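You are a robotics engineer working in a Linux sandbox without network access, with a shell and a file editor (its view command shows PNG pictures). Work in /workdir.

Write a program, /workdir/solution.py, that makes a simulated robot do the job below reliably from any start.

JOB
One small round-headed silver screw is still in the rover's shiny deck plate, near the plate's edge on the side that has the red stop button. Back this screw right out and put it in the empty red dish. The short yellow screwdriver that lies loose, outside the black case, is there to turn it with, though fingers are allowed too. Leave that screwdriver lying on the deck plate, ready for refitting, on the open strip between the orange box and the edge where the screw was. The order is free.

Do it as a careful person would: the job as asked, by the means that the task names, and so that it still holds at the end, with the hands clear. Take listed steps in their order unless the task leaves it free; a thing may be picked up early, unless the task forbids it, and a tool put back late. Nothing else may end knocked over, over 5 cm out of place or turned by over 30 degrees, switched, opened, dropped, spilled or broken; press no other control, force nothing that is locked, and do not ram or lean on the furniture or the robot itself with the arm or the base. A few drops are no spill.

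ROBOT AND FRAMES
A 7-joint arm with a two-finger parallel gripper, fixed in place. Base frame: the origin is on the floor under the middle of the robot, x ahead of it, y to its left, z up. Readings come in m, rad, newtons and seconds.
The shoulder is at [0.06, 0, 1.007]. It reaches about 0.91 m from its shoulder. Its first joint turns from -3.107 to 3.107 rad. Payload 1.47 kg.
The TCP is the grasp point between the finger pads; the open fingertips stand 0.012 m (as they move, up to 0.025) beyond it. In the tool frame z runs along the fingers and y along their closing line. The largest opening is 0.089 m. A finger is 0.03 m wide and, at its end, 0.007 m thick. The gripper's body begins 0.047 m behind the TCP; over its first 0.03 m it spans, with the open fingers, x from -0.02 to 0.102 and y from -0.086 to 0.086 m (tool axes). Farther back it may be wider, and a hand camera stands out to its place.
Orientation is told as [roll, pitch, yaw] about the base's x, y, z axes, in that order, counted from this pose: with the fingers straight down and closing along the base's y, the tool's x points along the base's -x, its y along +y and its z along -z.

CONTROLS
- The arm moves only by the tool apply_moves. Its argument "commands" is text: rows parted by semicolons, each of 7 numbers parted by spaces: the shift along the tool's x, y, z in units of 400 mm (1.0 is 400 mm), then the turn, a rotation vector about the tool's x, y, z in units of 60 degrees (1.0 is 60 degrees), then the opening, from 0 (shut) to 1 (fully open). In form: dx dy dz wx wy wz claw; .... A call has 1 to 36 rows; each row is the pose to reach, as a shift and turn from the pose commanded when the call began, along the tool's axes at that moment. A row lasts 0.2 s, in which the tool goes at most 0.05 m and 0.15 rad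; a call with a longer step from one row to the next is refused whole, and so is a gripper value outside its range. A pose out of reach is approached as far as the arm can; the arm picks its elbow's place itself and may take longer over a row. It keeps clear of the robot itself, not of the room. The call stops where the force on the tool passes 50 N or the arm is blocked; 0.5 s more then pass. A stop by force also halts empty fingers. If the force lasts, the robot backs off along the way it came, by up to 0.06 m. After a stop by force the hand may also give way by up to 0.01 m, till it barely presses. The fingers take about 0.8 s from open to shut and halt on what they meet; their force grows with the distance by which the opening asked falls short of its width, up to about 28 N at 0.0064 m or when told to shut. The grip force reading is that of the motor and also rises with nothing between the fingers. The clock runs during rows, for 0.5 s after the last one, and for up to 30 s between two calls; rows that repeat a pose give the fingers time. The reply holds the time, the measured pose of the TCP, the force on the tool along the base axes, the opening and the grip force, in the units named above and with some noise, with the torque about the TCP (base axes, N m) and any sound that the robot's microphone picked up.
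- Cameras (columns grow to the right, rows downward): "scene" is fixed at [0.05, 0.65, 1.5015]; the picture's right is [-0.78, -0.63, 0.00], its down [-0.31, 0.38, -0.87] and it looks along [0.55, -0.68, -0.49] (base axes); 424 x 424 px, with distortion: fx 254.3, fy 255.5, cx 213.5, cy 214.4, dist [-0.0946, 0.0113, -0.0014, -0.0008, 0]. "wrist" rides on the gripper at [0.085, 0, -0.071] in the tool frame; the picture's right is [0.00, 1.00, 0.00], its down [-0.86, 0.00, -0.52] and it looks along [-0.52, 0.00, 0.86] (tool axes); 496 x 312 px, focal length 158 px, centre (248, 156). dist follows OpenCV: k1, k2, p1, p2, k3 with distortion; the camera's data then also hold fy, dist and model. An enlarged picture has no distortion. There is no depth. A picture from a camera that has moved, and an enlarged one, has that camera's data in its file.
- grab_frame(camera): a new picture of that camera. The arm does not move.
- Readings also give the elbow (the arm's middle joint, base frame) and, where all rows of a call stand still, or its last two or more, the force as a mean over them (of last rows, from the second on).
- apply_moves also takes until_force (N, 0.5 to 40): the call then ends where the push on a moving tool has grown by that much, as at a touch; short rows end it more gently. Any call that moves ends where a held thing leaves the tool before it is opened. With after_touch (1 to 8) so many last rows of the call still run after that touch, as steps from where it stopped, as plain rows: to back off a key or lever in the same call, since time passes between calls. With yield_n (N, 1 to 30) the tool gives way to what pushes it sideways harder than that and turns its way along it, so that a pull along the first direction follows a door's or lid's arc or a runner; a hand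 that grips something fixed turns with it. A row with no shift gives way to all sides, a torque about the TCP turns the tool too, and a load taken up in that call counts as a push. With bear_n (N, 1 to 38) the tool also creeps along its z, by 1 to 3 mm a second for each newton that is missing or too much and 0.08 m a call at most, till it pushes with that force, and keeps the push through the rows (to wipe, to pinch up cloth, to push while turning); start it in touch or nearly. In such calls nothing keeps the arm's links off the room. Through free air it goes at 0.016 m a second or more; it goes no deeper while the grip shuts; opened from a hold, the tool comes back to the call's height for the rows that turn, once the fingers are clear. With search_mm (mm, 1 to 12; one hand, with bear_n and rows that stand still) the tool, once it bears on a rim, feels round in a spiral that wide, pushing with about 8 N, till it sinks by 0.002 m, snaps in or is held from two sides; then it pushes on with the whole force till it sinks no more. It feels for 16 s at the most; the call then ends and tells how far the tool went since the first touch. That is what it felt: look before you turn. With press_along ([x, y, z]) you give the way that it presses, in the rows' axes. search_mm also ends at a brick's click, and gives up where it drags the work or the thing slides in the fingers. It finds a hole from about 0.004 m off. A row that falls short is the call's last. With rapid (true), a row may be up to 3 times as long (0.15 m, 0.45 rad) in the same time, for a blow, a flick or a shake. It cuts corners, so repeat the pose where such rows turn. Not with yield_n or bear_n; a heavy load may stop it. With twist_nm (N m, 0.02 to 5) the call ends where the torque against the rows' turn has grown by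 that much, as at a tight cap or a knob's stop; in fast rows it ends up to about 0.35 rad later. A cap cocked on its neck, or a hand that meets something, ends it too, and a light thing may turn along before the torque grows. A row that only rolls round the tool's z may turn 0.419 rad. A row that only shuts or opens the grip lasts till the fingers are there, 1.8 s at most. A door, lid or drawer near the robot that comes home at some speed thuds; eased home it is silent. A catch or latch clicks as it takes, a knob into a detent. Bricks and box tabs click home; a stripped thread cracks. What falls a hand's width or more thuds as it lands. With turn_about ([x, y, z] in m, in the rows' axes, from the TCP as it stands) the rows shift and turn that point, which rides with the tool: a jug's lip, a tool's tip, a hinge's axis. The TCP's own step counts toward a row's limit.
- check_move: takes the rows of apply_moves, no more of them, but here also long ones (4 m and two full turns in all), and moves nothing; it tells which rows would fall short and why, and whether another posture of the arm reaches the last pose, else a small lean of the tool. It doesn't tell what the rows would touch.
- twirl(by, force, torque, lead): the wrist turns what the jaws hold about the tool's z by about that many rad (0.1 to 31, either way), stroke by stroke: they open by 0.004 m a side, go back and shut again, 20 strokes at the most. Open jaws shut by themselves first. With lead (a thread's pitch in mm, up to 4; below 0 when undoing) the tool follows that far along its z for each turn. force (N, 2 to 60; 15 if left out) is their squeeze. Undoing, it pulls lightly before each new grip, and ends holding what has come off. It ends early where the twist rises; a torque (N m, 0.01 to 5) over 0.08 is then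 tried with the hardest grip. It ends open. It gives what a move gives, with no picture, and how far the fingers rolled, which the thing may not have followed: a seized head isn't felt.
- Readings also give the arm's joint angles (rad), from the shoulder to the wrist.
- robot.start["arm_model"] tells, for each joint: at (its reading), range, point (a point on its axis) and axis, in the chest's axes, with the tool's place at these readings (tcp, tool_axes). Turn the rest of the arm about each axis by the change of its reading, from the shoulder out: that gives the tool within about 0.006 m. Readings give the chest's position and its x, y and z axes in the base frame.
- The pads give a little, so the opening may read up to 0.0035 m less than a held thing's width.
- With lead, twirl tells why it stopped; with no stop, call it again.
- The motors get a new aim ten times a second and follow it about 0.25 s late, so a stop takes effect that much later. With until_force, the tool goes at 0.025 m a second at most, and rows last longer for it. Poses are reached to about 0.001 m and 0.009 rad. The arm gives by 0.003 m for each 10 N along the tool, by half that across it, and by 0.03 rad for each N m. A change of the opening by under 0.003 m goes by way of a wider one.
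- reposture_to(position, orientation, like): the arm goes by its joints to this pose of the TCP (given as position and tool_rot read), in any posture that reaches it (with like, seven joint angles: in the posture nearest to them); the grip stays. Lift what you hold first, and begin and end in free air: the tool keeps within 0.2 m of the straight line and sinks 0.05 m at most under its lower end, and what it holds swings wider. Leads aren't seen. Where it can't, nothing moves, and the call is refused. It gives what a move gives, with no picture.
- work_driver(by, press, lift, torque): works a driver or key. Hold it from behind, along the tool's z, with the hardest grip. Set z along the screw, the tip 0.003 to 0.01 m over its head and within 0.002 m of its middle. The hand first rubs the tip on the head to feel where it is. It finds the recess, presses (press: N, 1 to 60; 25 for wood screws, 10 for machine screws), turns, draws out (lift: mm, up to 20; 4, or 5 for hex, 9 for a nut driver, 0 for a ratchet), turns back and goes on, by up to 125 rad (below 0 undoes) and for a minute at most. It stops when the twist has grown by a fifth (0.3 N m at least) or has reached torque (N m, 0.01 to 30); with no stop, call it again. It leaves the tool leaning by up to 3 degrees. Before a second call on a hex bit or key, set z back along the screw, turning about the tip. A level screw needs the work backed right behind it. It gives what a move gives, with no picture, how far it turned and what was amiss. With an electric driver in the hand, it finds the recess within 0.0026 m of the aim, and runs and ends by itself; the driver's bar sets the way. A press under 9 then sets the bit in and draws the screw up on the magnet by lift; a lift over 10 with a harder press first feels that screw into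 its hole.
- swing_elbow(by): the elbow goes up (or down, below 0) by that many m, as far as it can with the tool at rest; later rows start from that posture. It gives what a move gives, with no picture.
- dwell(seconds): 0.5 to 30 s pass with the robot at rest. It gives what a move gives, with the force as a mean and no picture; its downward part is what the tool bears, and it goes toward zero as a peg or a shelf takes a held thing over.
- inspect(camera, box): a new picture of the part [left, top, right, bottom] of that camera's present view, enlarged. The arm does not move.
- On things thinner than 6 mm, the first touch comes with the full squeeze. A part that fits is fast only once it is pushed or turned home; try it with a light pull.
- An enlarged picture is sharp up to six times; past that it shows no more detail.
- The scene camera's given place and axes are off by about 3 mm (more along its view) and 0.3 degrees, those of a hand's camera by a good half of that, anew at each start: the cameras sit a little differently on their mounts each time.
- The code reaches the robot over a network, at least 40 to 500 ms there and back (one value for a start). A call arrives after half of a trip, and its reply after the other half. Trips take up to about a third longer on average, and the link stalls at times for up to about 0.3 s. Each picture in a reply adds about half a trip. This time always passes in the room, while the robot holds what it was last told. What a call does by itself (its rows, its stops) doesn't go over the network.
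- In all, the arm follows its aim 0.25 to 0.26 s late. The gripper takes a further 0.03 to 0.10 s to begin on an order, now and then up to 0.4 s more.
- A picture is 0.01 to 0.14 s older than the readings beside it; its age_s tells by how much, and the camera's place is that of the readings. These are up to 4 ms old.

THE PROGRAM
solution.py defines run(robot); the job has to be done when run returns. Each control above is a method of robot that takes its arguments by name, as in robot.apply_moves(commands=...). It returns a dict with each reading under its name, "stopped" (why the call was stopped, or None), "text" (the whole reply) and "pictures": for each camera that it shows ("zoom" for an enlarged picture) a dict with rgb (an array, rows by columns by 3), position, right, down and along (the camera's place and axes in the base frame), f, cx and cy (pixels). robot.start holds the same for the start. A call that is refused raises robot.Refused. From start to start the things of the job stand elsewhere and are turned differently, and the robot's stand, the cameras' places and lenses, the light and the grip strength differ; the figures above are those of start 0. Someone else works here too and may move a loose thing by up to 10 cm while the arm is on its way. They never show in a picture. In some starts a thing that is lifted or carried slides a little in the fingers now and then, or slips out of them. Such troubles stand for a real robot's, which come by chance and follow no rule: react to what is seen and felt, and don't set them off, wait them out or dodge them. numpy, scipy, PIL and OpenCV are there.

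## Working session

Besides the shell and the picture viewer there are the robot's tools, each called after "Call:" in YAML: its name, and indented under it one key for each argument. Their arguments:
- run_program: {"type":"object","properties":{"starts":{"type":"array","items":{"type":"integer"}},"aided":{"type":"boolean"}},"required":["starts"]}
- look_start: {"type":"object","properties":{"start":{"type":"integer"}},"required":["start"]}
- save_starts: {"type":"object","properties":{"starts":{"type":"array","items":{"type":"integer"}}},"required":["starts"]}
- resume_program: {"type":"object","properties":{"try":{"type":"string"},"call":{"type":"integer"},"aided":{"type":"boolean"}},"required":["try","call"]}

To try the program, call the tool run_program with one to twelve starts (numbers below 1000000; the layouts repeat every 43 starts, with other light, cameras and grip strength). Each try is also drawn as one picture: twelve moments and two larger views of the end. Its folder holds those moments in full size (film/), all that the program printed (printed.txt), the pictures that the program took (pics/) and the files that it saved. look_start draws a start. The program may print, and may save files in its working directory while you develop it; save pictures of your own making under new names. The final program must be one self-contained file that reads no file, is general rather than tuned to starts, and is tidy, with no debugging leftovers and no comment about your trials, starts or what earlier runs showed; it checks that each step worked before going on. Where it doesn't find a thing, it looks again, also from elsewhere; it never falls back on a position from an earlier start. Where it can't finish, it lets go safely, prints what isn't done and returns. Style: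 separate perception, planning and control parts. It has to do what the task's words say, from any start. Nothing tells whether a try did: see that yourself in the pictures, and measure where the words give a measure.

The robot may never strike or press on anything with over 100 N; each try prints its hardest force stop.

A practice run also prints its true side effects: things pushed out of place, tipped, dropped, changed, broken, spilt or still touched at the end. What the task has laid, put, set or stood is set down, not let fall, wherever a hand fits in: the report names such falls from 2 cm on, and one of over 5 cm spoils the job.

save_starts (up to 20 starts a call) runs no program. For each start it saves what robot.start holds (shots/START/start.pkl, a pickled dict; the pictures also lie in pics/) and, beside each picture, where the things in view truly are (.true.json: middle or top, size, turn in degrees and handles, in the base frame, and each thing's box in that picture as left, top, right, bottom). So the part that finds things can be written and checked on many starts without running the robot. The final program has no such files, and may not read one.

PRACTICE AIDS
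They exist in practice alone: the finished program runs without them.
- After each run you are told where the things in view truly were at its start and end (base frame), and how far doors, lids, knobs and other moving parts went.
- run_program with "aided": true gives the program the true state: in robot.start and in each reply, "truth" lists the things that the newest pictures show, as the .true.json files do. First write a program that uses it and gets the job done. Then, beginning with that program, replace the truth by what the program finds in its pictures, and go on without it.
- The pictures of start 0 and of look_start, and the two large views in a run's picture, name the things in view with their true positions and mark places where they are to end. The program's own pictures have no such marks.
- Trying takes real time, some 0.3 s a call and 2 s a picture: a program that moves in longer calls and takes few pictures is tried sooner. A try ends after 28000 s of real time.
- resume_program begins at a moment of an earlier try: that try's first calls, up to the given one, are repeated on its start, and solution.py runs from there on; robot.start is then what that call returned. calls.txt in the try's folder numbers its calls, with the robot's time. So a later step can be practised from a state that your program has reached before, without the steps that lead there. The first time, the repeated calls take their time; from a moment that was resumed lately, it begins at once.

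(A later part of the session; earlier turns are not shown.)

```bash
cd /workdir && cat src/p1_model.py
```

```text
"""Back the screw out of the rover's deck, put it in the red dish, lay the screwdriver on the deck.

The file has four parts: models (shapes of the things and of the arm), perception (pictures to
poses), planning (poses to postures and paths) and control (the moves and the checks of the job).
"""
from dataclasses import dataclass

import cv2
import numpy as np
from scipy.optimize import minimize
from scipy.spatial.transform import Rotation

# ======================================================================================
# Models
# ======================================================================================

EX, EY, EZ = np.eye(3)
FINGERS_DOWN = np.diag([-1.0, 1.0, -1.0])
TABLE_Z = 0.75


def unit(v):
    v = np.asarray(v, float)
    return v / np.maximum(np.linalg.norm(v, axis=-1, keepdims=True), 1e-12)


def turn(axis, angle):
    return Rotation.from_rotvec(unit(axis) * angle).as_matrix()


def axes_from(z, x_hint):
    """Right-handed axes (columns) with this z, and x as near to the hint as it can be."""
    z = unit(z)
    x = unit(x_hint - np.dot(x_hint, z) * z)
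    return np.stack([x, np.cross(z, x), z], axis=1)


def ring(radius, z, count=24):
    a = np.linspace(0, 2 * np.pi, count, endpoint=False)
    return np.stack([radius * np.cos(a), radius * np.sin(a), np.full(count, z)], axis=1)


@dataclass
class Pose:
    p: np.ndarray
    R: np.ndarray

    def out(self, points):
        """Points of this frame, told in the outer frame."""
        return np.asarray(points, float) @ self.R.T + self.p

    def into(self, points):
        """Points of the outer frame, told in this frame."""
        return (np.asarray(points, float) - self.p) @ self.R

    def shifted(self, by):
        return Pose(self.p + by, self.R)

    def carrying(self, inner):
        """A pose of this frame, told in the outer frame."""
        return Pose(self.out(inner.p), self.R @ inner.R)

    def relative(self, other):
        """A pose of the outer frame, told in this frame."""
        return Pose(self.into(other.p), self.R.T @ other.R)

    def distance(self, other, lever=0.06):
        """How far apart two poses are, with a turn counted at the end of a lever."""
        return np.linalg.norm(self.p - other.p) + lever * Rotation.from_matrix(self.R.T @ other.R).magnitude()


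TABLE = Pose(TABLE_Z * EZ, np.eye(3))


# The rover's frame lies on the deck, in the middle of the open strip: x runs along the strip
# toward the stop button, y from the deck's edge toward the orange box, z is the deck's normal.
DECK_HEIGHT = 0.318
DECK_TILT = axes_from([0.07, -0.04, 1.0], EX)
STRIP_HALF = np.array([0.065, 0.05])
OPEN_DECK = np.array([[-0.150, -0.070], [0.080, 0.055]])  # from x, y to x, y
SCREW_TOP = np.array([-0.0728, -0.0503, 0.013])
SCREW_LENGTH, SCREW_HEAD, SCREW_PITCH = 0.022, 0.009, 0.0008
BUTTON, BUTTON_RADIUS = np.array([0.0967, -0.0116, 0.0795]), 0.022
WHEELS = np.array([[-0.2756, -0.2064, -0.2016], [0.190, -0.2574, -0.167],
                   [-0.2756, 0.52, -0.23], [0.190, 0.57, -0.20]])
WHEEL_RADIUS, WHEEL_HALF_WIDTH = 0.128, 0.045
ROVER_BOXES = np.array([  # x from, x to, y from, y to, z from, z to
    [-0.150, 0.200, -0.064, 0.400, -0.145, 0.000],   # deck and chassis
    [-0.105, 0.140, 0.052, 0.330, 0.000, 0.125],     # orange box
    [-0.095, -0.037, 0.018, 0.060, 0.088, 0.106],    # antenna bracket
    [-0.110, -0.070, 0.025, 0.060, 0.050, 0.090],    # antenna cable
    [0.058, 0.135, -0.080, 0.012, 0.000, 0.040],     # foot and wires of the stop button
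    [-0.125, 0.125, -0.113, -0.060, -0.143, -0.036],  # power supply
    [-0.135, -0.085, -0.070, -0.050, -0.177, -0.100],  # plate under the chassis
    [0.165, 0.245, -0.085, 0.000, -0.260, -0.100],   # sensor under the tail
    [0.095, 0.130, -0.185, -0.125, -0.185, -0.130],  # bracket of the rear leg
    [0.130, 0.310, -0.120, 0.400, -0.150, 0.020],    # wiring at the tail
    [-0.260, -0.100, 0.095, 0.220, 0.000, 0.200],    # camera head
    [-0.300, -0.140, 0.000, 0.330, -0.170, -0.010],  # front suspension
    [-0.300, -0.235, -0.150, -0.020, -0.238, -0.170],  # front motor
    [-0.175, -0.050, 0.035, 0.120, -0.340, -0.290],  # computer mouse on the table
])
ROVER_RODS = np.array([  # one end, other end, radius
    [-0.0686, 0.039, 0.10, -0.0686, 0.039, 0.28, 0.013],   # antenna
    [-0.1285, 0.269, 0.05, -0.1285, 0.269, 0.35, 0.025],   # far antenna
    [0.0967, -0.0116, 0.02, 0.0967, -0.0116, 0.062, 0.025],  # stop button
    [-0.0728, -0.0503, -0.01, -0.0728, -0.0503, 0.0, 0.006],  # boss of the screw
])
ROVER_LEGS = np.array([  # x, z of the upper end; x, z of the lower end; y from, y to; radius
    [-0.200, -0.120, -0.275, -0.195, -0.160, 0.020, 0.052],
    [0.150, -0.095, 0.195, -0.165, -0.210, -0.060, 0.052],
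])

# The dish's frame lies in the middle of its foot, z toward its opening.
DISH_RIM, DISH_FOOT, DISH_HEIGHT, DISH_FLOOR = 0.063, 0.050, 0.035, 0.004
DISH_HULL = np.r_[ring(DISH_RIM, DISH_HEIGHT, 32), ring(DISH_FOOT, 0, 32)]

# The screwdriver's frame lies in the middle of its handle, x toward its tip.
HANDLE_LENGTH, HANDLE_RADIUS, SHAFT_LENGTH = 0.075, 0.010, 0.090
HANDLE_HULL = np.r_[ring(0.006, -0.0375, 8), ring(0.010, -0.033, 12), ring(0.010, 0.012, 12),
                    ring(0.008, 0.0375, 8)][:, ::-1]

# The arm as spheres: link (1 to 7), joint whose point they are told from, offset, radius.
# The offsets hold with all joints at zero.
ARM_SPHERES = np.array([
    [1, 0, 0.0, 0.0, 0.0, 0.058],
    [2, 0, 0.0, 0.09, 0.0, 0.053], [2, 0, 0.0, 0.075, 0.07, 0.045],
    [2, 0, 0.0, 0.03, 0.11, 0.05], [2, 0, 0.0, 0.0, 0.17, 0.05],
    [3, 2, 0.0, 0.0, -0.07, 0.05], [3, 2, 0.03, 0.0, -0.03, 0.048], [3, 2, 0.0525, 0.0, 0.0, 0.05],
    [4, 3, 0.0, -0.08, 0.0, 0.048], [4, 3, -0.04, -0.07, 0.05, 0.043],
    [4, 3, -0.0775, -0.02, 0.09, 0.048], [4, 3, -0.0775, 0.0, 0.14, 0.046],
    [5, 4, 0.0, 0.0, -0.16, 0.048], [5, 4, 0.0, -0.04, -0.1, 0.038],
    [5, 4, 0.0, -0.055, -0.05, 0.035], [5, 4, 0.0, -0.055, 0.0, 0.04],
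    [6, 4, 0.0, 0.027, 0.0, 0.047], [6, 4, 0.0, -0.04, 0.0, 0.045], [6, 4, -0.04, 0.015, 0.0, 0.045],
    [6, 4, -0.076, 0.0, -0.003, 0.045], [6, 4, -0.076, 0.0, 0.045, 0.04],
    [6, 4, -0.035, 0.01, 0.025, 0.04],
])
STAND_RODS = np.array([  # the robot's column, camera post and camera head, in the base frame
    [0.06, 0.0, 0.70, 0.06, 0.0, 0.98, 0.058],
    [-0.10, 0.164, 0.70, -0.10, 0.164, 1.47, 0.03],
    [-0.063, 0.182, 1.547, -0.063, 0.182, 1.548, 0.09],
])
FINGER_REACH, SHUT_REACH, FULL_OPENING = 0.025, 0.024, 0.089
EYE = Pose(np.array([0.085, 0.0, -0.071]),
           np.stack([EY, unit([-0.8556, 0, -0.5177]), unit([-0.5177, 0, 0.8556])], axis=1))


def hand_spheres(width):
    """The hand at this opening as spheres (x, y, z, radius) in the tool frame."""
    half = width / 2
    paired = [[x, half + 0.004, 0.0205, 0.0045] for x in (-0.0105, 0.0, 0.0105)]
    paired += [[x, half + 0.005, 0.008, 0.007] for x in (-0.009, 0.009)]
    paired += [[x, half + 0.007, -0.008, 0.009] for x in (-0.008, 0.008)]
    paired += [[0.0, half + 0.013, -0.024, 0.016], [0.0, 0.036 + 0.72 * half, -0.042, 0.019],
               [0.0, 0.030, -0.066, 0.025], [0.0, 0.022, -0.10, 0.034], [0.0, 0.014, -0.135, 0.04]]
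    paired = np.array(paired)
    single = [[0.0, 0.0, -0.064, 0.026], [0.0, 0.0, -0.165, 0.043], [0.0, -0.048, -0.165, 0.014],
              [-0.042, 0.0, -0.10, 0.026], [0.088, 0.0, -0.083, 0.021], [0.058, 0.0, -0.107, 0.014]]
    return np.concatenate([paired, paired * [1, -1, 1, 1], single])


def rover_pose(x, y, yaw):
    """The pose of a rover that stands on the table."""
    return Pose(np.array([x, y, TABLE_Z + DECK_HEIGHT]), turn(EZ, yaw) @ DECK_TILT)


def resting_dish(numbers):
    """The pose of a dish that rests on the table: x and y of its middle, then its tilt if any."""
    R = Rotation.from_rotvec([*numbers[2:], 0]).as_matrix() if len(numbers) > 2 else np.eye(3)
    return Pose(np.r_[numbers[:2] - R[:2, 2] * DISH_HEIGHT / 2, TABLE_Z - (DISH_HULL @ R[2]).min()], R)


def driver_spheres(driver):
    """The screwdriver at this pose as spheres (x, y, z, radius)."""
    handle = np.linspace(-1, 1, 5) * (HANDLE_LENGTH / 2 - HANDLE_RADIUS)
    shaft = HANDLE_LENGTH / 2 + np.linspace(0.15, 1, 6) * (SHAFT_LENGTH - 0.003)
    radii = np.r_[np.full(5, HANDLE_RADIUS), np.full(6, 0.004)]
    return np.c_[driver.out(np.outer(np.r_[handle, shaft], EX)), radii]


def rod_distance(points, rods):
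    """Distance from each point to the nearest of the rods."""
    along = rods[:, 3:6] - rods[:, :3]
    rel = points[:, None] - rods[:, :3]
    t = np.clip((rel * along).sum(-1) / (along * along).sum(-1), 0, 1)
    return (np.linalg.norm(rel - t[..., None] * along, axis=-1) - rods[:, 6]).min(1)


def slab_distance(*excess):
    """Signed distance to a solid, from how far a point lies beyond each pair of its faces."""
    outside = np.sqrt(sum(np.maximum(e, 0) ** 2 for e in excess))
    return outside + np.minimum(np.maximum.reduce(excess), 0)


def rover_distance(points):
    """Signed distance to the rover of points in its frame."""
    x, y, z = points.T[:, :, None]
    b = ROVER_BOXES.T
    boxes = slab_distance(np.maximum(b[0] - x, x - b[1]), np.maximum(b[2] - y, y - b[3]),
                          np.maximum(b[4] - z, z - b[5]))
    w, shoulder = WHEELS.T, 0.02
    wheels = slab_distance(np.hypot(x - w[0], z - w[2]) - WHEEL_RADIUS + shoulder,
                           np.abs(y - w[1]) - WHEEL_HALF_WIDTH + shoulder) - shoulder
    g = ROVER_LEGS.T
    dx, dz = g[2] - g[0], g[3] - g[1]
    t = np.clip(((x - g[0]) * dx + (z - g[1]) * dz) / (dx * dx + dz * dz), 0, 1)
    legs = slab_distance(np.hypot(x - g[0] - t * dx, z - g[1] - t * dz) - g[6],
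                         np.maximum(g[4] - y, y - g[5]))
    return np.minimum.reduce([boxes.min(1), wheels.min(1), legs.min(1),
                              rod_distance(points, ROVER_RODS)])


def dish_distance(points):
    """Distance to the wall and floor of the dish of points in its frame."""
    section = np.stack([np.hypot(points[:, 0], points[:, 1]), 0 * points[:, 0], points[:, 2]], axis=1)
    return rod_distance(section, np.array([
        [0.0, 0, 0.002, DISH_FOOT - 0.002, 0, 0.002, 0.002],
        [DISH_FOOT - 0.002, 0, 0.002, DISH_RIM - 0.002, 0, DISH_HEIGHT - 0.002, 0.002]]))
```

```bash
cd /workdir && cat src/p2_see.py
```

```text
# ======================================================================================
# Perception
# ======================================================================================

def ramp(x, zero, one):
    return np.clip((x - zero) / (one - zero), 0, 1)


class View:
    """A picture with its camera, freed of distortion. The hand is given as spheres."""

    def __init__(self, picture, hand):
        self.eye = Pose(np.array(picture["position"], float),
                        np.stack([picture["right"], picture["down"], picture["along"]], axis=1))
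        self.f, self.centre = picture["f"], np.array([picture["cx"], picture["cy"]])
        rgb = np.ascontiguousarray(picture["rgb"], np.float32) / 255
        self.shape = rgb.shape[:2]
        if "dist" in picture:
            pinhole = np.array([[self.f, 0, self.centre[0]], [0, self.f, self.centre[1]], [0, 0, 1]])
            lens = pinhole.copy()
            lens[1, 1] = picture.get("fy", self.f)
            rgb = cv2.undistort(rgb, lens, np.array(picture["dist"], float), None, pinhole)
        self.rgb = rgb
        hue, self.saturation, self.value = cv2.split(cv2.cvtColor(cv2.GaussianBlur(rgb, (0, 0), 0.6), cv2.COLOR_RGB2HSV))
        self.hue = (hue + 90) % 360 - 90
        self.rays = self.ray(np.stack(np.meshgrid(np.arange(self.shape[1]), np.arange(self.shape[0])), axis=-1))
        self.open, self.ranges = np.ones(self.shape, bool), None
        for centre, radius in zip(hand[:, :3] - self.eye.p, 1.2 * hand[:, 3]):
            if np.linalg.norm(centre) > 1.5 * radius:
                self.open &= self.rays @ centre < np.sqrt(centre @ centre - radius ** 2)

    def pixel(self, points):
        local = self.eye.into(points)
        return self.centre + self.f * local[..., :2] / np.maximum(local[..., 2:], 1e-3)

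    def scale(self, point):
        """Pixels to the metre at this point."""
        return self.f / max(self.eye.into(point)[2], 0.03)

    def ray(self, pixels):
        flat = (np.asarray(pixels, float) - self.centre) / self.f
        return unit(flat @ self.eye.R[:, :2].T + self.eye.R[:, 2])

    def on_plane(self, rays, point, normal=EZ):
        """Where these rays meet a plane; those that miss it end far away."""
        reach = np.dot(point - self.eye.p, normal) / np.minimum(rays @ normal, -0.02)
        return self.eye.p + rays * reach[..., None]

    def sample(self, image, points, outside=0.0):
        """The image's values at these points, which are given as rows of points."""
        at = self.pixel(points).astype(np.float32)
        return cv2.remap(image.astype(np.float32), at, None, cv2.INTER_LINEAR, borderValue=(outside,) * 4)

    def red(self):
        return ramp(np.abs(self.hue), 17, 10) * ramp(self.saturation, 0.25, 0.4) * ramp(self.value, 0.08, 0.14)

    def wood(self):
        return ramp(np.abs(self.hue - 33), 17, 11) * ramp(self.saturation, 0.25, 0.4) * ramp(self.value, 0.2, 0.35)

    def blue(self):
        return ramp(np.abs(self.hue - 220), 35, 20) * ramp(self.saturation, 0.12, 0.25) * ramp(self.value, 0.12, 0.2)

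    def yellow(self):
        least = 42 + 9 * ramp(self.value, 0.9, 1.0) * ramp(self.saturation, 0.8, 0.65)
        return ramp(self.hue - least, -2, 2) * (self.hue < 75) * (self.saturation > 0.45) * (self.value > 0.15)

    def clear_range(self, rover):
        """How far each pixel sees before it meets the rover; very far if it misses the rover."""
        if self.ranges is None:
            rays = self.rays[1::3, 1::3].reshape(-1, 3)
            ends = np.minimum(np.linalg.norm(self.on_plane(rays, TABLE_Z * EZ) - self.eye.p, axis=1), 1.6)
            gone, going = np.zeros(len(rays)), np.arange(len(rays))
            for _ in range(30):
                free = rover_distance(rover.into(self.eye.p + rays[going] * gone[going, None]))
                gone[going] += np.maximum(free, 0.004) * (free > 0)
                going = going[(free > 0) & (gone[going] < ends[going])]
            coarse = np.where(gone < ends, gone, 99.0).reshape(self.rays[1::3, 1::3].shape[:2])
            self.ranges = cv2.resize(coarse, self.shape[::-1], interpolation=cv2.INTER_NEAREST)
        return self.ranges

    def sees_down_to(self, rover, height):
        """Which pixels see down to this height without meeting the rover."""
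        return self.eye.p[2] + self.rays[..., 2] * self.clear_range(rover) < height


def blobs(mask, least):
    """The connected parts of a mask that have at least so many pixels, the largest first."""
    count, labels, stats, _ = cv2.connectedComponentsWithStats(mask.astype(np.uint8))
    areas = stats[:, cv2.CC_STAT_AREA]
    return [labels == k for k in sorted(range(1, count), key=lambda k: -areas[k])[:8] if areas[k] >= least]


def disc(radius):
    return cv2.getStructuringElement(cv2.MORPH_ELLIPSE, (2 * max(1, round(radius)) + 1,) * 2)


def see_rover(views, shoulder):
    """The rover's rough pose, and a score of the match from -1 to 1.

    The two near tyres have to be dark, and the table round them has to have the table's colours.
    The side of the deck that has the screw is taken to be within the arm's reach.
    """
    tyre = np.concatenate([ring(0.118, y, 12) for y in (-0.026, 0.026)])[:, [0, 2, 1]]
    tyres = np.concatenate([wheel + tyre for wheel in WHEELS[:2]])
    round_tyres = [[x, y, TABLE_Z] for x, y in (
        *[(x, -0.335) for x in np.linspace(-0.5, 0.45, 14)], *[(x, -0.275) for x in np.linspace(-0.45, 0.0, 8)],
        *[(x, y) for x in (-0.5, -0.13, -0.06, 0.01, 0.38) for y in (-0.23, -0.17)], (-0.55, -0.05), (0.42, 0.0))]
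    upright = rover_pose(0, 0, 0)
    points = np.r_[upright.out(tyres), round_tyres]
    on_tyre = np.arange(len(points)) < len(tyres)
    maps = []
    for view in views:
        dark = ramp(view.value, 0.42, 0.26) * ramp(view.saturation * view.value, 0.22, 0.14)
        maps.append(cv2.GaussianBlur((dark - np.maximum(view.wood(), view.blue())) * view.open, (0, 0), 1.0))

    def score(guesses):
        c, s = np.cos(guesses[:, 2:]), np.sin(guesses[:, 2:])
        x, y = points[:, 0] - guesses[:, :1], points[:, 1] - guesses[:, 1:2]
        at = np.stack([shoulder[0] + c * x - s * y, shoulder[1] + s * x + c * y, points[:, 2] + 0 * x], axis=-1)
        seen = sum(view.sample(image, at) for view, image in zip(views, maps)) / len(views)
        return (seen[:, on_tyre].mean(1) - seen[:, ~on_tyre].mean(1)) / 2

    def grid(*ranges):
        return np.stack(np.meshgrid(*ranges, indexing="ij"), axis=-1).reshape(-1, 3)

    guesses = grid(np.arange(-0.6, 0.6, 0.03), np.arange(-0.9, -0.42, 0.03), np.radians(np.arange(0, 360, 4)))
    scores = np.concatenate([score(part) for part in np.array_split(guesses, 8)])
    near = grid(*[np.linspace(-1, 1, 11)] * 3) * [0.03, 0.03, 0.07]
    guesses = (guesses[np.argsort(-scores)[:12], None] + near).reshape(-1, 3)
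    scores = score(guesses)
    x, y, yaw = guesses[np.argmax(scores)]
    origin = shoulder - turn(EZ, yaw) @ [x, y, 0]
    return rover_pose(origin[0], origin[1], yaw), scores.max()


def see_button(view, rover):
    """The ray toward the middle of the stop button's red cap, or None."""
    expected = rover.out(BUTTON)
    scale = view.scale(expected)
    red = ((view.red() > 0.5) & view.open).astype(np.uint8)
    outlines = cv2.findContours(cv2.morphologyEx(red, cv2.MORPH_CLOSE, disc(0.001 * scale)),
                                cv2.RETR_EXTERNAL, cv2.CHAIN_APPROX_SIMPLE)[0]
    solid = cv2.morphologyEx(cv2.drawContours(red, outlines, -1, 1, -1), cv2.MORPH_OPEN, disc(0.006 * scale))
    for blob in blobs(solid, 50):
        cap = rover.into(view.on_plane(view.rays[blob], expected, rover.R[:, 2]))[:, :2].astype(np.float32)
        centre, radius = cv2.minEnclosingCircle(cap)
        if 0.75 < radius / BUTTON_RADIUS < 1.3 and np.linalg.norm(centre - BUTTON[:2]) < 0.07:
            return unit(rover.out([*centre, BUTTON[2]]) - view.eye.p)
    return None


def see_screw_heads(view, near, reach):
    """Rays toward the likeliest screw heads within reach of the pose near, with their contrast.

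    A head is a dark round recess with a lighter ring all round it.
    """
    cell, recess = 0.00015, 0.0026
    side = np.arange(-reach - SCREW_HEAD, reach + SCREW_HEAD, cell)
    plane = np.stack([*np.meshgrid(side, side), np.zeros((len(side),) * 2)], axis=-1)
    light = view.sample(np.log(view.rgb.mean(2) + 0.04), near.out(plane))
    x, y = np.meshgrid(*[np.arange(-30, 31) * cell] * 2)
    radius = np.hypot(x, y)
    sector = np.floor(np.arctan2(y, x) / (np.pi / 4)) % 8

    def mean_over(mask):
        return cv2.filter2D(light, -1, (mask / mask.sum()).astype(np.float32))

    inside, rim = np.abs(radius - recess + 0.0007) < 0.0005, np.abs(radius - recess - 0.0006) < 0.0005
    steps = np.array([mean_over(rim & (sector == k)) - mean_over(inside & (sector == k)) for k in range(8)])
    contrast = np.sqrt(np.maximum(steps, 0)).mean(0) ** 2 * (steps.min(0) > 0)
    contrast *= (np.hypot(plane[..., 0], plane[..., 1]) < reach) & (view.sample(view.open, near.out(plane)) > 0.5)
    heads = []
    for blob in blobs((contrast > 0.12) & (contrast >= 0.9 * cv2.dilate(contrast, disc(15))), 1):
        heads.append((unit(near.out(plane[blob].mean(0)) - view.eye.p), contrast[blob].max()))
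    return sorted(heads, key=lambda head: -head[1])[:4]


def triangulate(eyes, rays):
    """The point nearest to the rays, and how far it is from the farthest of them."""
    across = np.eye(3) - np.einsum("ia,ib->iab", rays, rays)
    point = np.linalg.solve(across.sum(0), np.einsum("iab,ib->a", across, eyes))
    return point, np.linalg.norm(np.einsum("iab,ib->ia", across, point - np.array(eyes)), axis=1).max()


def match_screw(first, second, rover):
    """The top of the screw from two sightings (eye, heads), or None if they do not agree on one."""
    best, top = 0, None
    for ray_a, contrast_a in first[1]:
        for ray_b, contrast_b in second[1]:
            point, miss = triangulate([first[0], second[0]], [ray_a, ray_b])
            if miss < 0.001 and abs(rover.into(point)[2] - SCREW_TOP[2]) < 0.016 and contrast_a * contrast_b > best:
                best, top = contrast_a * contrast_b, point
    return top


def rover_through(screw_top, button_eye, button_ray):
    """The pose of the rover that has its screw here and its stop button on this ray."""
    screw, button = DECK_TILT @ SCREW_TOP, DECK_TILT @ BUTTON
    seen = button_eye + button_ray * (screw_top[2] + (button - screw)[2] - button_eye[2]) / button_ray[2]
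    heading = turn(EZ, np.arctan2(*(seen - screw_top)[1::-1]) - np.arctan2(*(button - screw)[1::-1]))
    return Pose(screw_top - heading @ screw, heading @ DECK_TILT)


def axis_from_turned_sightings(points, tools, up):
    """The true place of a point that was seen twice, with the hand turned about its own z.

    An error in the camera's mounting turns along with the hand, and so drops out.
    """
    rows = np.block([[np.eye(3), tool.R[:, :2]] for tool in tools] + [[up[None], np.zeros((1, 2))]])
    return np.linalg.lstsq(rows, np.r_[np.concatenate(points), up @ points[0]], rcond=None)[0][:3]


def within_work_area(rover, points):
    x, y, _ = np.moveaxis(rover.into(points), -1, 0)
    return (-0.7 < x) & (x < 0.6) & (-0.45 < y) & (y < 0.35)


def silhouette(view, pose, hull):
    """The polygon that a convex thing covers in the picture."""
    return cv2.convexHull(np.clip(view.pixel(pose.out(hull)), -2000, 2000).astype(np.float32))


def outline(view, pose, hull=DISH_HULL):
    """How much of each pixel a convex thing covers."""
    corners = np.round(silhouette(view, pose, hull) * 16).astype(np.int32)
    return cv2.fillConvexPoly(np.zeros(view.shape, np.uint8), corners, 255, cv2.LINE_AA, 4) / np.float32(255)


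def descend(misfit, guess, steps, tolerance):
    """A search for the least misfit that begins with these steps from the guess."""
    simplex = guess + np.eye(len(guess) + 1, len(guess), -1) * steps[:len(guess)]
    return minimize(misfit, guess, method="Nelder-Mead",
                    options=dict(initial_simplex=simplex, xatol=tolerance, fatol=np.inf, maxfev=300))


def dish_evidence(view, rover, near):
    """How much each pixel speaks for (above 0) or against a dish in about this place."""
    margin = view.clear_range(rover) - np.linalg.norm(near - view.eye.p)
    red = view.red() * view.open * (margin > -0.12)
    against = (margin > -0.02) * (0.25 + 0.75 * np.maximum(view.wood(), view.blue()))
    return (red - (1 - red) * view.open * against).astype(np.float32)


@dataclass
class DishFit:
    pose: Pose
    score: float      # evidence inside the outline, in pixels
    in_sight: float   # share of the outline that is red
    error: float      # pixels that disagree, for each red one inside the outline

    def is_plain(self):
        return self.pose.R[2, 2] == 1 and self.in_sight > 0.6 and self.error < 0.1


def fit_dish(views, rover, blob):
    """The upright and the tilted pose that best explain a red blob in the last of the views."""
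    last = views[-1]
    places = last.eye.p + np.outer(np.geomspace(0.07, 1.4, 120), unit(last.rays[blob > 0].mean(0)))
    places = places[np.abs(places[:, 2] - TABLE_Z - 0.035) < 0.045]
    places = [place for place in places[::max(1, len(places) // 8)] if within_work_area(rover, place)]
    if not places:
        return
    near = max(places, key=lambda p: np.vdot(outline(last, resting_dish(p[:2])), blob - 0.3))
    evidence = [dish_evidence(view, rover, near) for view in views]

    def misfit(numbers):
        dish = resting_dish(numbers)
        if dish.R[2, 2] < 0.1 or not within_work_area(rover, dish.p):
            return 1e9
        return -sum(np.vdot(outline(view, dish), map_) for view, map_ in zip(views, evidence))

    def refined(guesses, tries):
        fits = [descend(misfit, guess, [0.01, 0.01, 0.15, 0.15], 3e-4 * len(guess))
                for guess in sorted(guesses, key=misfit)[:tries]]
        best = min(fits, key=lambda fit: fit.fun)
        dish = resting_dish(best.x)
        covered, area = outline(last, dish), cv2.contourArea(silhouette(last, dish, DISH_HULL))
        red = max(np.vdot(covered, np.maximum(evidence[-1], 0)), 1.0)
        wrong = np.vdot(covered, np.maximum(-evidence[-1], 0)) + np.vdot(1 - covered, blob)
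        return DishFit(dish, -best.fun, red / max(area, 1), wrong / red)

    yield refined([place[:2] + aside[:2] for place in places for aside in np.r_[ring(0, 0, 1), ring(0.04, 0, 8)]], 1)
    yield refined([np.r_[place[:2], tilt[:2]] for place in places
                   for tilt in np.r_[ring(0.45, 0, 6), ring(1.1, 0, 10)]], 4)


def see_dish(views, rover):
    """The dish as the last view shows it, in agreement with the earlier ones, or None."""
    last = views[-1]
    low = last.eye.p[2] + last.rays[..., 2] * np.minimum(last.clear_range(rover), 1.0) < TABLE_Z + 0.15
    red = ((last.red() > 0.5) & last.open & (low | (last.eye.p[2] < TABLE_Z + 0.15))).astype(np.uint8)
    found = []
    for blob in blobs(cv2.morphologyEx(red, cv2.MORPH_OPEN, disc(2)), 40)[:4]:
        best = None
        for fit in fit_dish(views, rover, blob.astype(np.float32)):
            if best is None or fit.score > 1.12 * best.score and fit.error < 0.6 * best.error:
                best = fit
            if best.error < 0.15 or blob.sum() < 300:
                break
        if best is not None and best.in_sight > 0.15 and best.error < min(0.4, best.in_sight):
            found.append(best)
    return max(found, key=lambda fit: fit.score, default=None)


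class DishTracker:
    """Where the dish is, from the views that were taken since it last moved."""

    def __init__(self):
        self.pose, self.views, self.sure = None, [], False

    def take(self, view, rover):
        fit, support = see_dish([view], rover), 0
        if self.pose is not None:
            support = np.vdot(outline(view, self.pose), dish_evidence(view, rover, self.pose.p))
        if fit is None:
            if support < -1200:
                self.pose, self.views, self.sure = None, [], False
        elif fit.is_plain() or self.pose is None or support < 0.7 * fit.score - 200:
            self.pose, self.views, self.sure = fit.pose, [view], fit.is_plain()
        elif support > 0:
            views = self.views[-3:] + [view]
            joint = see_dish(views, rover)
            if joint is not None:
                self.pose, self.views = joint.pose, views
                self.sure |= len(views) >= 3 and joint.score > 4000


def grey_specks(view, region, ground, scale):
    """Small, sharply outlined grey things in a region of the picture, with the ground's colour all round."""
    greyness = cv2.GaussianBlur(view.rgb[..., 1:].min(2) / (view.rgb[..., 0] + 0.05), (0, 0), 0.0005 * scale)
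    standing_out = cv2.morphologyEx(greyness, cv2.MORPH_TOPHAT, disc(0.006 * scale)) > 0.25
    specks = []
    for blob in blobs(region & view.open & standing_out, max(8e-6 * scale ** 2, 3)):
        around = cv2.dilate(blob.astype(np.uint8), disc(0.004 * scale)).astype(bool) & ~blob
        if blob.sum() < 300e-6 * scale ** 2 and ground[around].mean() > 0.7:
            specks.append(blob)
    return specks


def see_screw_in_dish(view, dish):
    """Whether a screw shows against the red inside of the dish."""
    if dish.into(view.eye.p)[2] < DISH_HEIGHT + 0.015:
        return False
    inside = outline(view, dish, ring(DISH_RIM - 0.006, DISH_HEIGHT)) > 0.5
    return bool(grey_specks(view, inside, np.abs(view.hue) < 14, view.scale(dish.p)))


def see_fallen_screws(view, rover, near):
    """Places where a grey speck lies with plain table all round it; the view is aimed at the place near."""
    scale, wood = view.scale(near), view.wood() > 0.3
    spots = view.on_plane(view.rays, TABLE.out(SCREW_HEAD / 2 * EZ))
    bare = cv2.morphologyEx(wood.astype(np.uint8), cv2.MORPH_CLOSE, disc(0.007 * scale)).astype(bool)
    region = bare & (view.rays[..., 2] < -0.4) & view.sees_down_to(rover, TABLE_Z + SCREW_HEAD)
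    places = [spots[speck].mean(0) for speck in grey_specks(view, region, wood, scale)]

    def lies_alone(place):
        circle = place + ring(0.02, 0, 96)[None]
        around = view.sample(np.dstack([view.saturation, view.value]), circle)[0]
        plain = (around > 0.78 * cv2.blur(around, (1, 25))).all(1) & (around[:, 0] > 0.3)
        return plain.mean() > 0.6 and (plain | (view.sample(~view.open, circle)[0] > 0)).all()

    return [place for place in places if within_work_area(rover, place) and lies_alone(place)]


def fit_handle(view, blob, free, surface):
    """The pose of the handle that best covers a yellow blob, and the error of the fit.

    The error is 0 where the two agree; it also grows where the handle runs out of the picture.
    """
    up = surface.R[:, 2]
    spots = view.on_plane(view.rays[blob], surface.p + HANDLE_RADIUS * up, up)
    spreads, axes = np.linalg.eigh(np.cov(surface.into(spots)[:, :2].T))
    if not 0.008 ** 2 < spreads[1] < 0.06 ** 2:
        return None, np.inf
    blur = 3 + 0.002 * view.scale(spots.mean(0))
    beside = np.minimum(cv2.distanceTransform((~blob).astype(np.uint8), cv2.DIST_L2, 3) / blur, 1)
    evidence = blob - beside * (free & view.open)

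    def lying(numbers):
        return Pose(surface.out([*numbers[:2], HANDLE_RADIUS]), surface.R @ turn(EZ, numbers[2]))

    def misfit(numbers):
        return 1 - np.vdot(outline(view, lying(numbers), HANDLE_HULL), evidence) / blob.sum()

    middle, heading = surface.into(spots.mean(0))[:2], np.arctan2(axes[1, 1], axes[0, 1])
    guesses = [np.r_[middle + along * axes[:, 1], heading + flip]
               for along in np.linspace(-0.03, 0.03, 7) for flip in (0, np.pi)]
    fit = descend(misfit, min(guesses, key=misfit), [0.004, 0.004, 0.1], 0.001)
    handle = lying(fit.x)
    area = max(cv2.contourArea(silhouette(view, handle, HANDLE_HULL)), 1)
    return handle, fit.fun + 8 * max(1 - outline(view, handle, HANDLE_HULL).sum() / area, 0)


def see_shaft(view, handle, free):
    """The handle's pose, turned to the thin line that stands out most at either end, and how much it does."""
    angles = np.add.outer([0, np.pi], np.linspace(-0.15, 0.15, 21)).ravel()
    poses = [Pose(handle.p, handle.R @ turn(EZ, angle)) for angle in angles]
    shaft = np.outer(HANDLE_LENGTH / 2 + np.linspace(0.1, 0.9, 20) * SHAFT_LENGTH, EX)
    lines = [np.array([pose.out(shaft + aside * EY) for pose in poses]) for aside in (0, -0.006, 0.006)]
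    on, left, right = (view.sample(np.dstack([view.saturation, view.value]), line) for line in lines)
    stands_out = np.maximum((on - left) * (on - right), 0).sum(-1) ** 0.5
    in_sight = view.sample(free & view.open, lines[0]) > 0.9
    shafts = (stands_out * in_sight).sum(1) / np.maximum(in_sight.sum(1), 8)
    return poses[np.argmax(shafts)], shafts.max()


def see_driver(view, free, surface, expected):
    """The pose of the screwdriver on a surface (a pose whose z is its normal), or None.

    Only pixels marked as free count. It has a handle of a fuller yellow than the print on the
    blue mat, and a shaft at one end. Close to the expected pose, if any, the handle is enough.
    """
    yellow = cv2.morphologyEx(((view.yellow() > 0.5) & free).astype(np.uint8), cv2.MORPH_CLOSE, disc(2))
    found = [(0, None)]
    for blob in blobs(yellow, 25):
        around = cv2.dilate(blob.astype(np.uint8), disc(4)).astype(bool) & ~blob
        saturation = np.median(view.saturation[blob])
        if saturation < np.interp(view.blue()[around].mean(), [0, 0.3], [0.5, 0.66]):
            continue
        handle, error = fit_handle(view, blob, free, surface)
        if error > 1.6:
            continue
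        pose, shaft = see_shaft(view, handle, free)
        if error < 0.9 and shaft > np.interp(view.scale(pose.p), [300, 1000], [0.03, 0.09]):
            found.append((min(shaft, 0.15) * saturation ** 3 * np.median(view.value[around]), pose))
        elif expected is not None and blob.sum() > 150 and np.linalg.norm(handle.p - expected.p) < 0.03:
            ends = Pose(handle.p, handle.R), Pose(handle.p, handle.R @ turn(EZ, np.pi))
            found.append((0.01, min(ends, key=expected.distance)))
    return max(found, key=lambda sighting: sighting[0])[1]


def see_loose_driver(view, rover, expected=None):
    """The pose of the screwdriver where it lies on the table or on the deck, or None."""
    near = within_work_area(rover, view.on_plane(view.rays, TABLE.p))
    found = see_driver(view, near & view.sees_down_to(rover, TABLE_Z + 2 * HANDLE_RADIUS), TABLE, expected)
    if found is None and rover.into(view.eye.p)[2] > 0.04:
        spots = rover.into(view.on_plane(view.rays, rover.out(HANDLE_RADIUS * EZ), rover.R[:, 2]))[..., :2]
        found = see_driver(view, ((spots > OPEN_DECK[0]) & (spots < OPEN_DECK[1])).all(-1), rover, expected)
    return found


def see_slide(view, expected):
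    """How far the held screwdriver sits along its axis from its expected pose; 0 if it is not seen."""
    under = expected.shifted(-HANDLE_RADIUS * expected.R[:, 2])
    seen = see_driver(view, np.ones(view.shape, bool), under, expected)
    return expected.into(seen.p)[0] if seen is not None and expected.distance(seen) < 0.05 else 0.0


def lies_on_strip(rover, driver):
    x, y, z = rover.into(driver.out(SHAFT_LENGTH / 2 * EX))
    return abs(x) < STRIP_HALF[0] - 0.005 and abs(y) < STRIP_HALF[1] - 0.005 and z > 0
```

```bash
cd /workdir && sed -n 1,330p src/p3_plan.py
```

```text
# ======================================================================================
# Planning
# ======================================================================================

STRAIGHT_ELBOW = 0.4
ON_HAND = np.array([6])
OPEN_AIR = np.array([-0.05, -0.32, 0.12])  # in the rover's frame: over the gap between the wheels


class Kinematics:
    """The arm's chain, for many postures at once."""

    def __init__(self, start):
        model = start["arm_model"]
        chest = Pose(np.array(start["chest position"]), np.array(start["chest axes"]).T)
        self.limits = np.array(model["range"])
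        self.limits[3, 0] = STRAIGHT_ELBOW
        self.points = chest.out(model["point"])
        self.axes = unit(np.array(model["axis"]) @ chest.R.T)
        R, t = self.links(-np.array([model["at"]]))
        tool_axes = Rotation.from_matrix(chest.R @ np.array(model["tool_axes"]).T).as_matrix()
        self.home = Pose(R[0, 6] @ chest.out(model["tcp"]) + t[0, 6], R[0, 6] @ tool_axes)
        self.points = np.einsum("jab,jb->ja", R[0], self.points) + t[0]
        self.axes = np.einsum("jab,jb->ja", R[0], self.axes)

    def links(self, q):
        """How each link is turned and shifted in the postures q."""
        R, t = np.empty((len(q), 7, 3, 3)), np.empty((len(q), 7, 3))
        last_R, last_t = np.eye(3)[None], np.zeros((1, 3))
        for j, (point, axis) in enumerate(zip(self.points, self.axes)):
            K = np.cross(np.eye(3), axis)
            step = np.eye(3) + np.sin(q[:, j, None, None]) * K + (1 - np.cos(q[:, j, None, None])) * (K @ K)
            last_t = last_t + (last_R @ (point - step @ point)[..., None])[..., 0]
            last_R = last_R @ step
            R[:, j], t[:, j] = last_R, last_t
        return R, t

    def tool(self, q):
        R, t = self.links(np.asarray(q, float)[None])
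        return Pose(R[0, 6] @ self.home.p + t[0, 6], R[0, 6] @ self.home.R)

    def carry(self, q, points, link):
        """Where points that ride on the given links are in the postures q, and their Jacobians."""
        R, t = self.links(q)
        at = (R[:, link] @ points[..., None])[..., 0] + t[:, link]
        pivots = (R @ self.points[..., None])[..., 0] + t
        axes = (R @ self.axes[..., None])[..., 0]

        def jacobian(posture, point):
            moved = np.arange(7) <= link[point][..., None]
            lever = at[posture, point][..., None, :] - pivots[posture]
            return np.cross(axes[posture], lever) * moved[..., None]

        return at, jacobian


class Space:
    """The room as the arm meets it, with the hand at one opening and with what it holds."""

    def __init__(self, kin, rover, width, dish=None, loose=None, held=None, floor=TABLE_Z):
        self.kin, self.rover, self.dish, self.loose, self.floor = kin, rover, dish, loose, floor
        self.load_middle = None if held is None else held[:, :3].mean(0)
        hand = hand_spheres(width) if held is None else np.r_[hand_spheres(width), held]
        told_from = kin.points[ARM_SPHERES[:, 1].astype(int)]
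        self.centres = np.r_[told_from + ARM_SPHERES[:, 2:5], kin.home.out(hand[:, :3])]
        self.radii = np.r_[ARM_SPHERES[:, 5], hand[:, 3]]
        self.link = np.r_[ARM_SPHERES[:, 0].astype(int) - 1, np.full(len(hand), 6)]
        self.bulky = bulky = self.radii > 0.012
        apart = (self.link[None] - self.link[:, None] >= 3) & (self.link[None] >= 4) & bulky & bulky[:, None]
        camera = len(ARM_SPHERES) + np.argmax(hand_spheres(width)[:, 0])
        apart[self.link == 4, camera] = True
        self.pairs = np.array(np.nonzero(apart))

    def room(self, points, sphere):
        """Free room round the given spheres when they are at these points.

        The table and the loose things are known more exactly than the rover, so the room
        toward them counts double.
        """
        radius = self.radii[sphere]
        exact = [points[:, 2] - self.floor]
        if self.dish is not None:
            exact.append(dish_distance(self.dish.into(points)))
        if self.loose is not None:
            exact.append((np.linalg.norm(points[:, None] - self.loose[:, :3], axis=-1) - self.loose[:, 3]).min(1))
        rough = [rover_distance(self.rover.into(points)), rod_distance(points, STAND_RODS[1:]),
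                 np.where(self.link[sphere] >= 3, rod_distance(points, STAND_RODS[:1]), 1.0)]
        return np.minimum(2 * (np.minimum.reduce(exact) - radius), np.minimum.reduce(rough) - radius)

    def gaps(self, at):
        """Free room round each sphere, and between the spheres that could meet each other."""
        room = self.room(at.reshape(-1, 3), np.tile(np.arange(at.shape[1]), len(at))).reshape(len(at), -1)
        a, b = self.pairs
        return room, np.linalg.norm(at[:, a] - at[:, b], axis=-1) - self.radii[a] - self.radii[b]

    def clearance(self, q, bulky_only=False):
        """The least free room in each of the postures q, if asked for without the slim fingertips."""
        room, between = self.gaps(self.kin.carry(np.atleast_2d(q), self.centres, self.link)[0])
        return np.minimum(room[:, self.bulky | (not bulky_only)].min(1), between.min(1))

    def in_the_open(self, q):
        """In which of the postures q the arm has ample room, with its fingertips well off the table."""
        tips = self.kin.carry(q, self.kin.home.out([FINGER_REACH * EZ]), ON_HAND)[0][:, 0]
        return (self.clearance(q) > 0.035) & (tips[:, 2] > TABLE_Z + 0.2)

    def hand_crowding(self, tool, margin):
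        """How badly the hand alone falls short of the margin at this pose."""
        hand = np.flatnonzero(self.link == 6)
        room = self.room(tool.out(self.kin.home.into(self.centres[hand])), hand)
        return (np.maximum(margin[hand] - room, 0) ** 2).sum()

    def repulsion(self, q, margin):
        """Cost of coming nearer than the margin to anything: value, gradient, curvature."""
        at, jacobian = self.kin.carry(q, self.centres, self.link)
        room, between = self.gaps(at)
        margin = np.broadcast_to(margin, room.shape)
        i, s = np.nonzero(room < margin)
        slope = np.stack([self.room(at[i, s] + 1e-4 * e, s) - room[i, s] for e in np.eye(3)], axis=1) / 1e-4
        k, pair = np.nonzero(between < 0.03)
        a, b = self.pairs[:, pair]
        rows = np.r_[(jacobian(i, s) @ slope[..., None])[..., 0],
                     ((jacobian(k, a) - jacobian(k, b)) @ unit(at[k, a] - at[k, b])[..., None])[..., 0]]
        have, want = np.r_[room[i, s], between[k, pair]], np.r_[margin[i, s], np.full(len(k), 0.03)]
        tight = np.minimum(have - np.minimum(want / 2, 0.015), 0)
        short, rows = have - want + 3 * tight, rows * (1 + 3 * (tight < 0))[:, None]
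        who = np.r_[i, k]
        cost, grad, curve = np.zeros(len(q)), np.zeros((len(q), 7)), np.zeros((len(q), 7, 7))
        np.add.at(cost, who, short ** 2)
        np.add.at(grad, who, rows * short[:, None])
        np.add.at(curve, who, rows[:, :, None] * rows[:, None, :])
        return cost, grad, curve

    def near_limits(self, q):
        """Cost of coming near the ends of the joints' ranges: value, gradient, curvature."""
        low, high = self.kin.limits.T
        over = 0.06 * (np.maximum(q - high + 0.35, 0) + np.minimum(q - low - 0.35, 0))
        return (over ** 2).sum(1), 0.06 * over, 0.06 ** 2 * (over != 0)[:, :, None] * np.eye(7)

    def within_limits(self, q):
        return np.clip(q, self.kin.limits[:, 0] + 0.08, self.kin.limits[:, 1] - 0.08)

    def margins(self, bulky, slim):
        return np.where(self.bulky, bulky, slim)

    def arm_margins(self):
        """Margins for a search in which the pose of the hand is given."""
        return np.where(self.link < 6, 0.035, -1)


@dataclass
class Aims:
    """Points of the tool frame that should be at given places, for each of several variants."""
    points: np.ndarray    # variant, aim, xyz
    targets: np.ndarray   # variant, aim, xyz
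    weights: np.ndarray   # aim, matrix that weighs its miss

    @classmethod
    def of(cls, *variants):
        """Each variant is a list of (tool point, target, weight); a weight is a number or a matrix."""
        return cls(np.array([[aim[0] for aim in v] for v in variants], float),
                   np.array([[aim[1] for aim in v] for v in variants], float),
                   np.array([np.dot(np.eye(3), aim[2]) for aim in variants[0]]))

    @classmethod
    def poses(cls, *poses):
        corners = 0.1 * np.r_[np.zeros((1, 3)), np.eye(3)]
        return cls.of(*[[(c, pose.out(c), 8.0) for c in corners] for pose in poses])


@dataclass
class Posture:
    q: np.ndarray
    variant: int
    cost: float


def likely_postures(kin, toward, count, rng):
    """Random postures that reach toward a place, to start a search from."""
    bearing = np.arctan2(*(toward - kin.points[0])[1::-1])
    return np.c_[bearing + rng.normal(0, 0.6, count), rng.uniform(-0.6, 1.6, count),
                 rng.normal(0, 0.9, count), rng.uniform(0.5, 2.8, count), rng.uniform(-3, 3, count),
                 rng.uniform(-1.6, 2.6, count), rng.uniform(-3, 3, count)]


def improve(space, aims, q, variant, anchor, stay, margin, rounds):
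    """Damped Gauss-Newton steps that bring the postures q to their variants of the aims.

    They stay near the anchor and keep the margin, if one is given. Returns postures and costs.
    """
    kin, q = space.kin, np.array(q)
    points, targets = kin.home.out(aims.points)[variant], aims.targets[variant]
    on_hand = np.repeat(ON_HAND, points.shape[1])

    def weigh(q):
        at, jacobian = kin.carry(q, points, on_hand)
        miss = (aims.weights @ (at - targets)[..., None]).reshape(len(q), -1)
        J = jacobian(np.arange(len(q))[:, None], np.arange(len(on_hand))[None])
        J = (aims.weights @ J.swapaxes(2, 3)).reshape(len(q), -1, 7)
        terms = [((miss ** 2).sum(1), (miss[:, None] @ J)[:, 0], J.swapaxes(1, 2) @ J),
                 (stay ** 2 * ((q - anchor) ** 2).sum(1), stay ** 2 * (q - anchor), stay ** 2 * np.eye(7)),
                 space.near_limits(q)]
        if margin is not None:
            terms.append(space.repulsion(q, margin))
        return [sum(part) for part in zip(*terms)]

    damping, state = np.full(len(q), 0.02), weigh(q)
    for _ in range(rounds):
        step = -np.linalg.solve(state[2] + damping[:, None, None] * np.eye(7), state[1][..., None])[..., 0]
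        if np.abs(step).max() < 0.002:
            break
        trial = space.within_limits(q + step / np.maximum(1, np.abs(step).max(1, keepdims=True) / 0.5))
        tried = weigh(trial)
        better = tried[0] < state[0]
        for kept, new in zip([q, *state], [trial, *tried]):
            kept[better] = new[better]
        damping = np.maximum(damping * np.where(better, 0.35, 5.0), 1e-6)
    return q, state[0]


def find_postures(space, aims, now, margin, seeds, stay=0.004):
    """Postures that meet the aims and keep the margin as well as they can, the best first.

    The search starts from many seeds and drops the worse ones on the way.
    """
    variants = len(aims.points)
    q = np.r_[np.tile(now, (variants, 1)),
              likely_postures(space.kin, aims.targets[0, 0], seeds, np.random.default_rng(0))]
    q, variant = space.within_limits(q), np.arange(len(q)) % variants
    for rounds, wanted, share in ((20, None, 1.0), (8, margin, 0.5), (12, margin, 0.5), (30, margin, 1.0)):
        q, cost = improve(space, aims, q, variant, now, stay, wanted, rounds)
        best = np.argsort(cost)[:max(int(len(q) * share), 24)]
        q, variant, cost = q[best], variant[best], cost[best]
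    found = []
    for posture in map(Posture, q, variant, cost):
        if all(f.variant != posture.variant or np.abs(f.q - posture.q).max() > 0.3 for f in found):
            found.append(posture)
    return found


def adjust(space, aims, q, margin, stay):
    """The posture close to q that best meets the aims and keeps the margin."""
    return improve(space, aims, [q], [0], q, stay, margin, 30)[0][0]


def densely(path, step=0.015):
    """Closely spaced postures on the straight legs between the postures of a path."""
    legs = [np.linspace(a, b, 1 + int(np.ceil(np.abs(b - a).max() / step)))[1:] for a, b in zip(path, path[1:])]
    return np.concatenate([path[:1], *legs])


def free_room(space, postures):
    """The least free room of each sphere (and pair of spheres) over the postures."""
    return np.concatenate(space.gaps(space.kin.carry(postures, space.centres, space.link)[0]), axis=1).min(0)


def relax_path(space, corners, count):
    """A smooth path that starts out through the corners and is pushed away from the obstacles."""
    run = np.r_[0, np.cumsum(np.linalg.norm(np.diff(corners, axis=0), axis=1) + 1e-6)]
    path = np.stack([np.interp(np.linspace(0, run[-1], count), run, c) for c in corners.T], axis=1)
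    inner, taut = count - 2, 0.03
    bend = np.kron(taut * (2 * np.eye(inner) - np.eye(inner, k=1) - np.eye(inner, k=-1)), np.eye(7))

    def weigh(path):
        cost, grad, curve = map(sum, zip(space.repulsion(path[1:-1], 0.045), space.near_limits(path[1:-1])))
        blocks = (np.eye(inner)[:, None, :, None] * curve[:, :, None, :]).reshape(bend.shape)
        return (cost.sum() + taut * (np.diff(path, axis=0) ** 2).sum(),
                (grad - taut * np.diff(path, 2, axis=0)).ravel(), blocks + bend)

    damping, state = 0.01, weigh(path)
    for _ in range(40):
        trial = path.copy()
        trial[1:-1] -= np.linalg.solve(state[2] + damping * np.eye(len(bend)), state[1]).reshape(-1, 7)
        trial[1:-1] = space.within_limits(trial[1:-1])
        tried = weigh(trial)
        damping *= 0.4 if tried[0] < state[0] else 5.0
        if tried[0] < state[0]:
            settled, path, state = tried[0] > 0.999 * state[0], trial, tried
            if settled:
                break
    return path


def longest_leg(room):
    """The arm keeps to short legs more exactly, so these are used where the room is scant."""
    return np.interp(room.min(), [0.015, 0.035], [0.4, 1.3])


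def shorten(space, path):
    """The few postures of a path between which the arm may go straight and keep nearly its room."""
    stops, here = [], 0
    while here < len(path) - 1:
        ahead = here + 1
        for far in range(len(path) - 1, here + 1, -1):
            room = free_room(space, path[here:far + 1])
            if np.abs(path[far] - path[here]).max() > longest_leg(room):
                continue
            way = densely(path[[here, far]], 0.03)
            heights = space.kin.carry(way, space.kin.home.p[None], ON_HAND)[0][:, 0, 2]
            if (heights.min() > min(heights[0], heights[-1]) - 0.03
                    and (free_room(space, way) >= np.minimum(room - 0.002, 0.028)).all()):
                ahead = far
                break
        stops.append(path[ahead])
        here = ahead
    return stops


def back_out(space, q, tries=24):
    """Postures that lead step by step from q out into the open.

    The hand is drawn back along its own axis and then up, in many ways at once; the best is taken.
    """
    kin, rng = space.kin, np.random.default_rng(0)
    handles = np.outer(rng.uniform(-0.16, 0, tries), EZ)[:, None]
    patience, drift = rng.uniform(0, 14, (tries, 1)), rng.normal(0, 0.3, (tries, 3))
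    steps = [np.tile(q, (tries, 1))]
    for k in range(30):
        out = space.in_the_open(steps[-1])
        if out.sum() >= tries / 6:
            break
        at, behind = (kin.carry(steps[-1], kin.home.out(handles - back * EZ), ON_HAND)[0][:, 0] for back in (0, 1))
        onward = unit(space.rover.out(OPEN_AIR) - at) + 0.7 * EZ
        share = np.clip((patience - k) / 4, 0, 1)
        stride = np.clip(space.clearance(steps[-1]), 0.02, 0.04)[:, None]
        targets = at + stride * unit(share * (behind - at) + (1 - share) * onward + drift)
        drawn = improve(space, Aims(handles, targets[:, None], np.eye(3)[None]), steps[-1], np.arange(tries),
                        steps[-1], 0.06, np.minimum(stride + 0.008, 0.045), 6)[0]
        steps.append(np.where(out[:, None], steps[-1], drawn))
```

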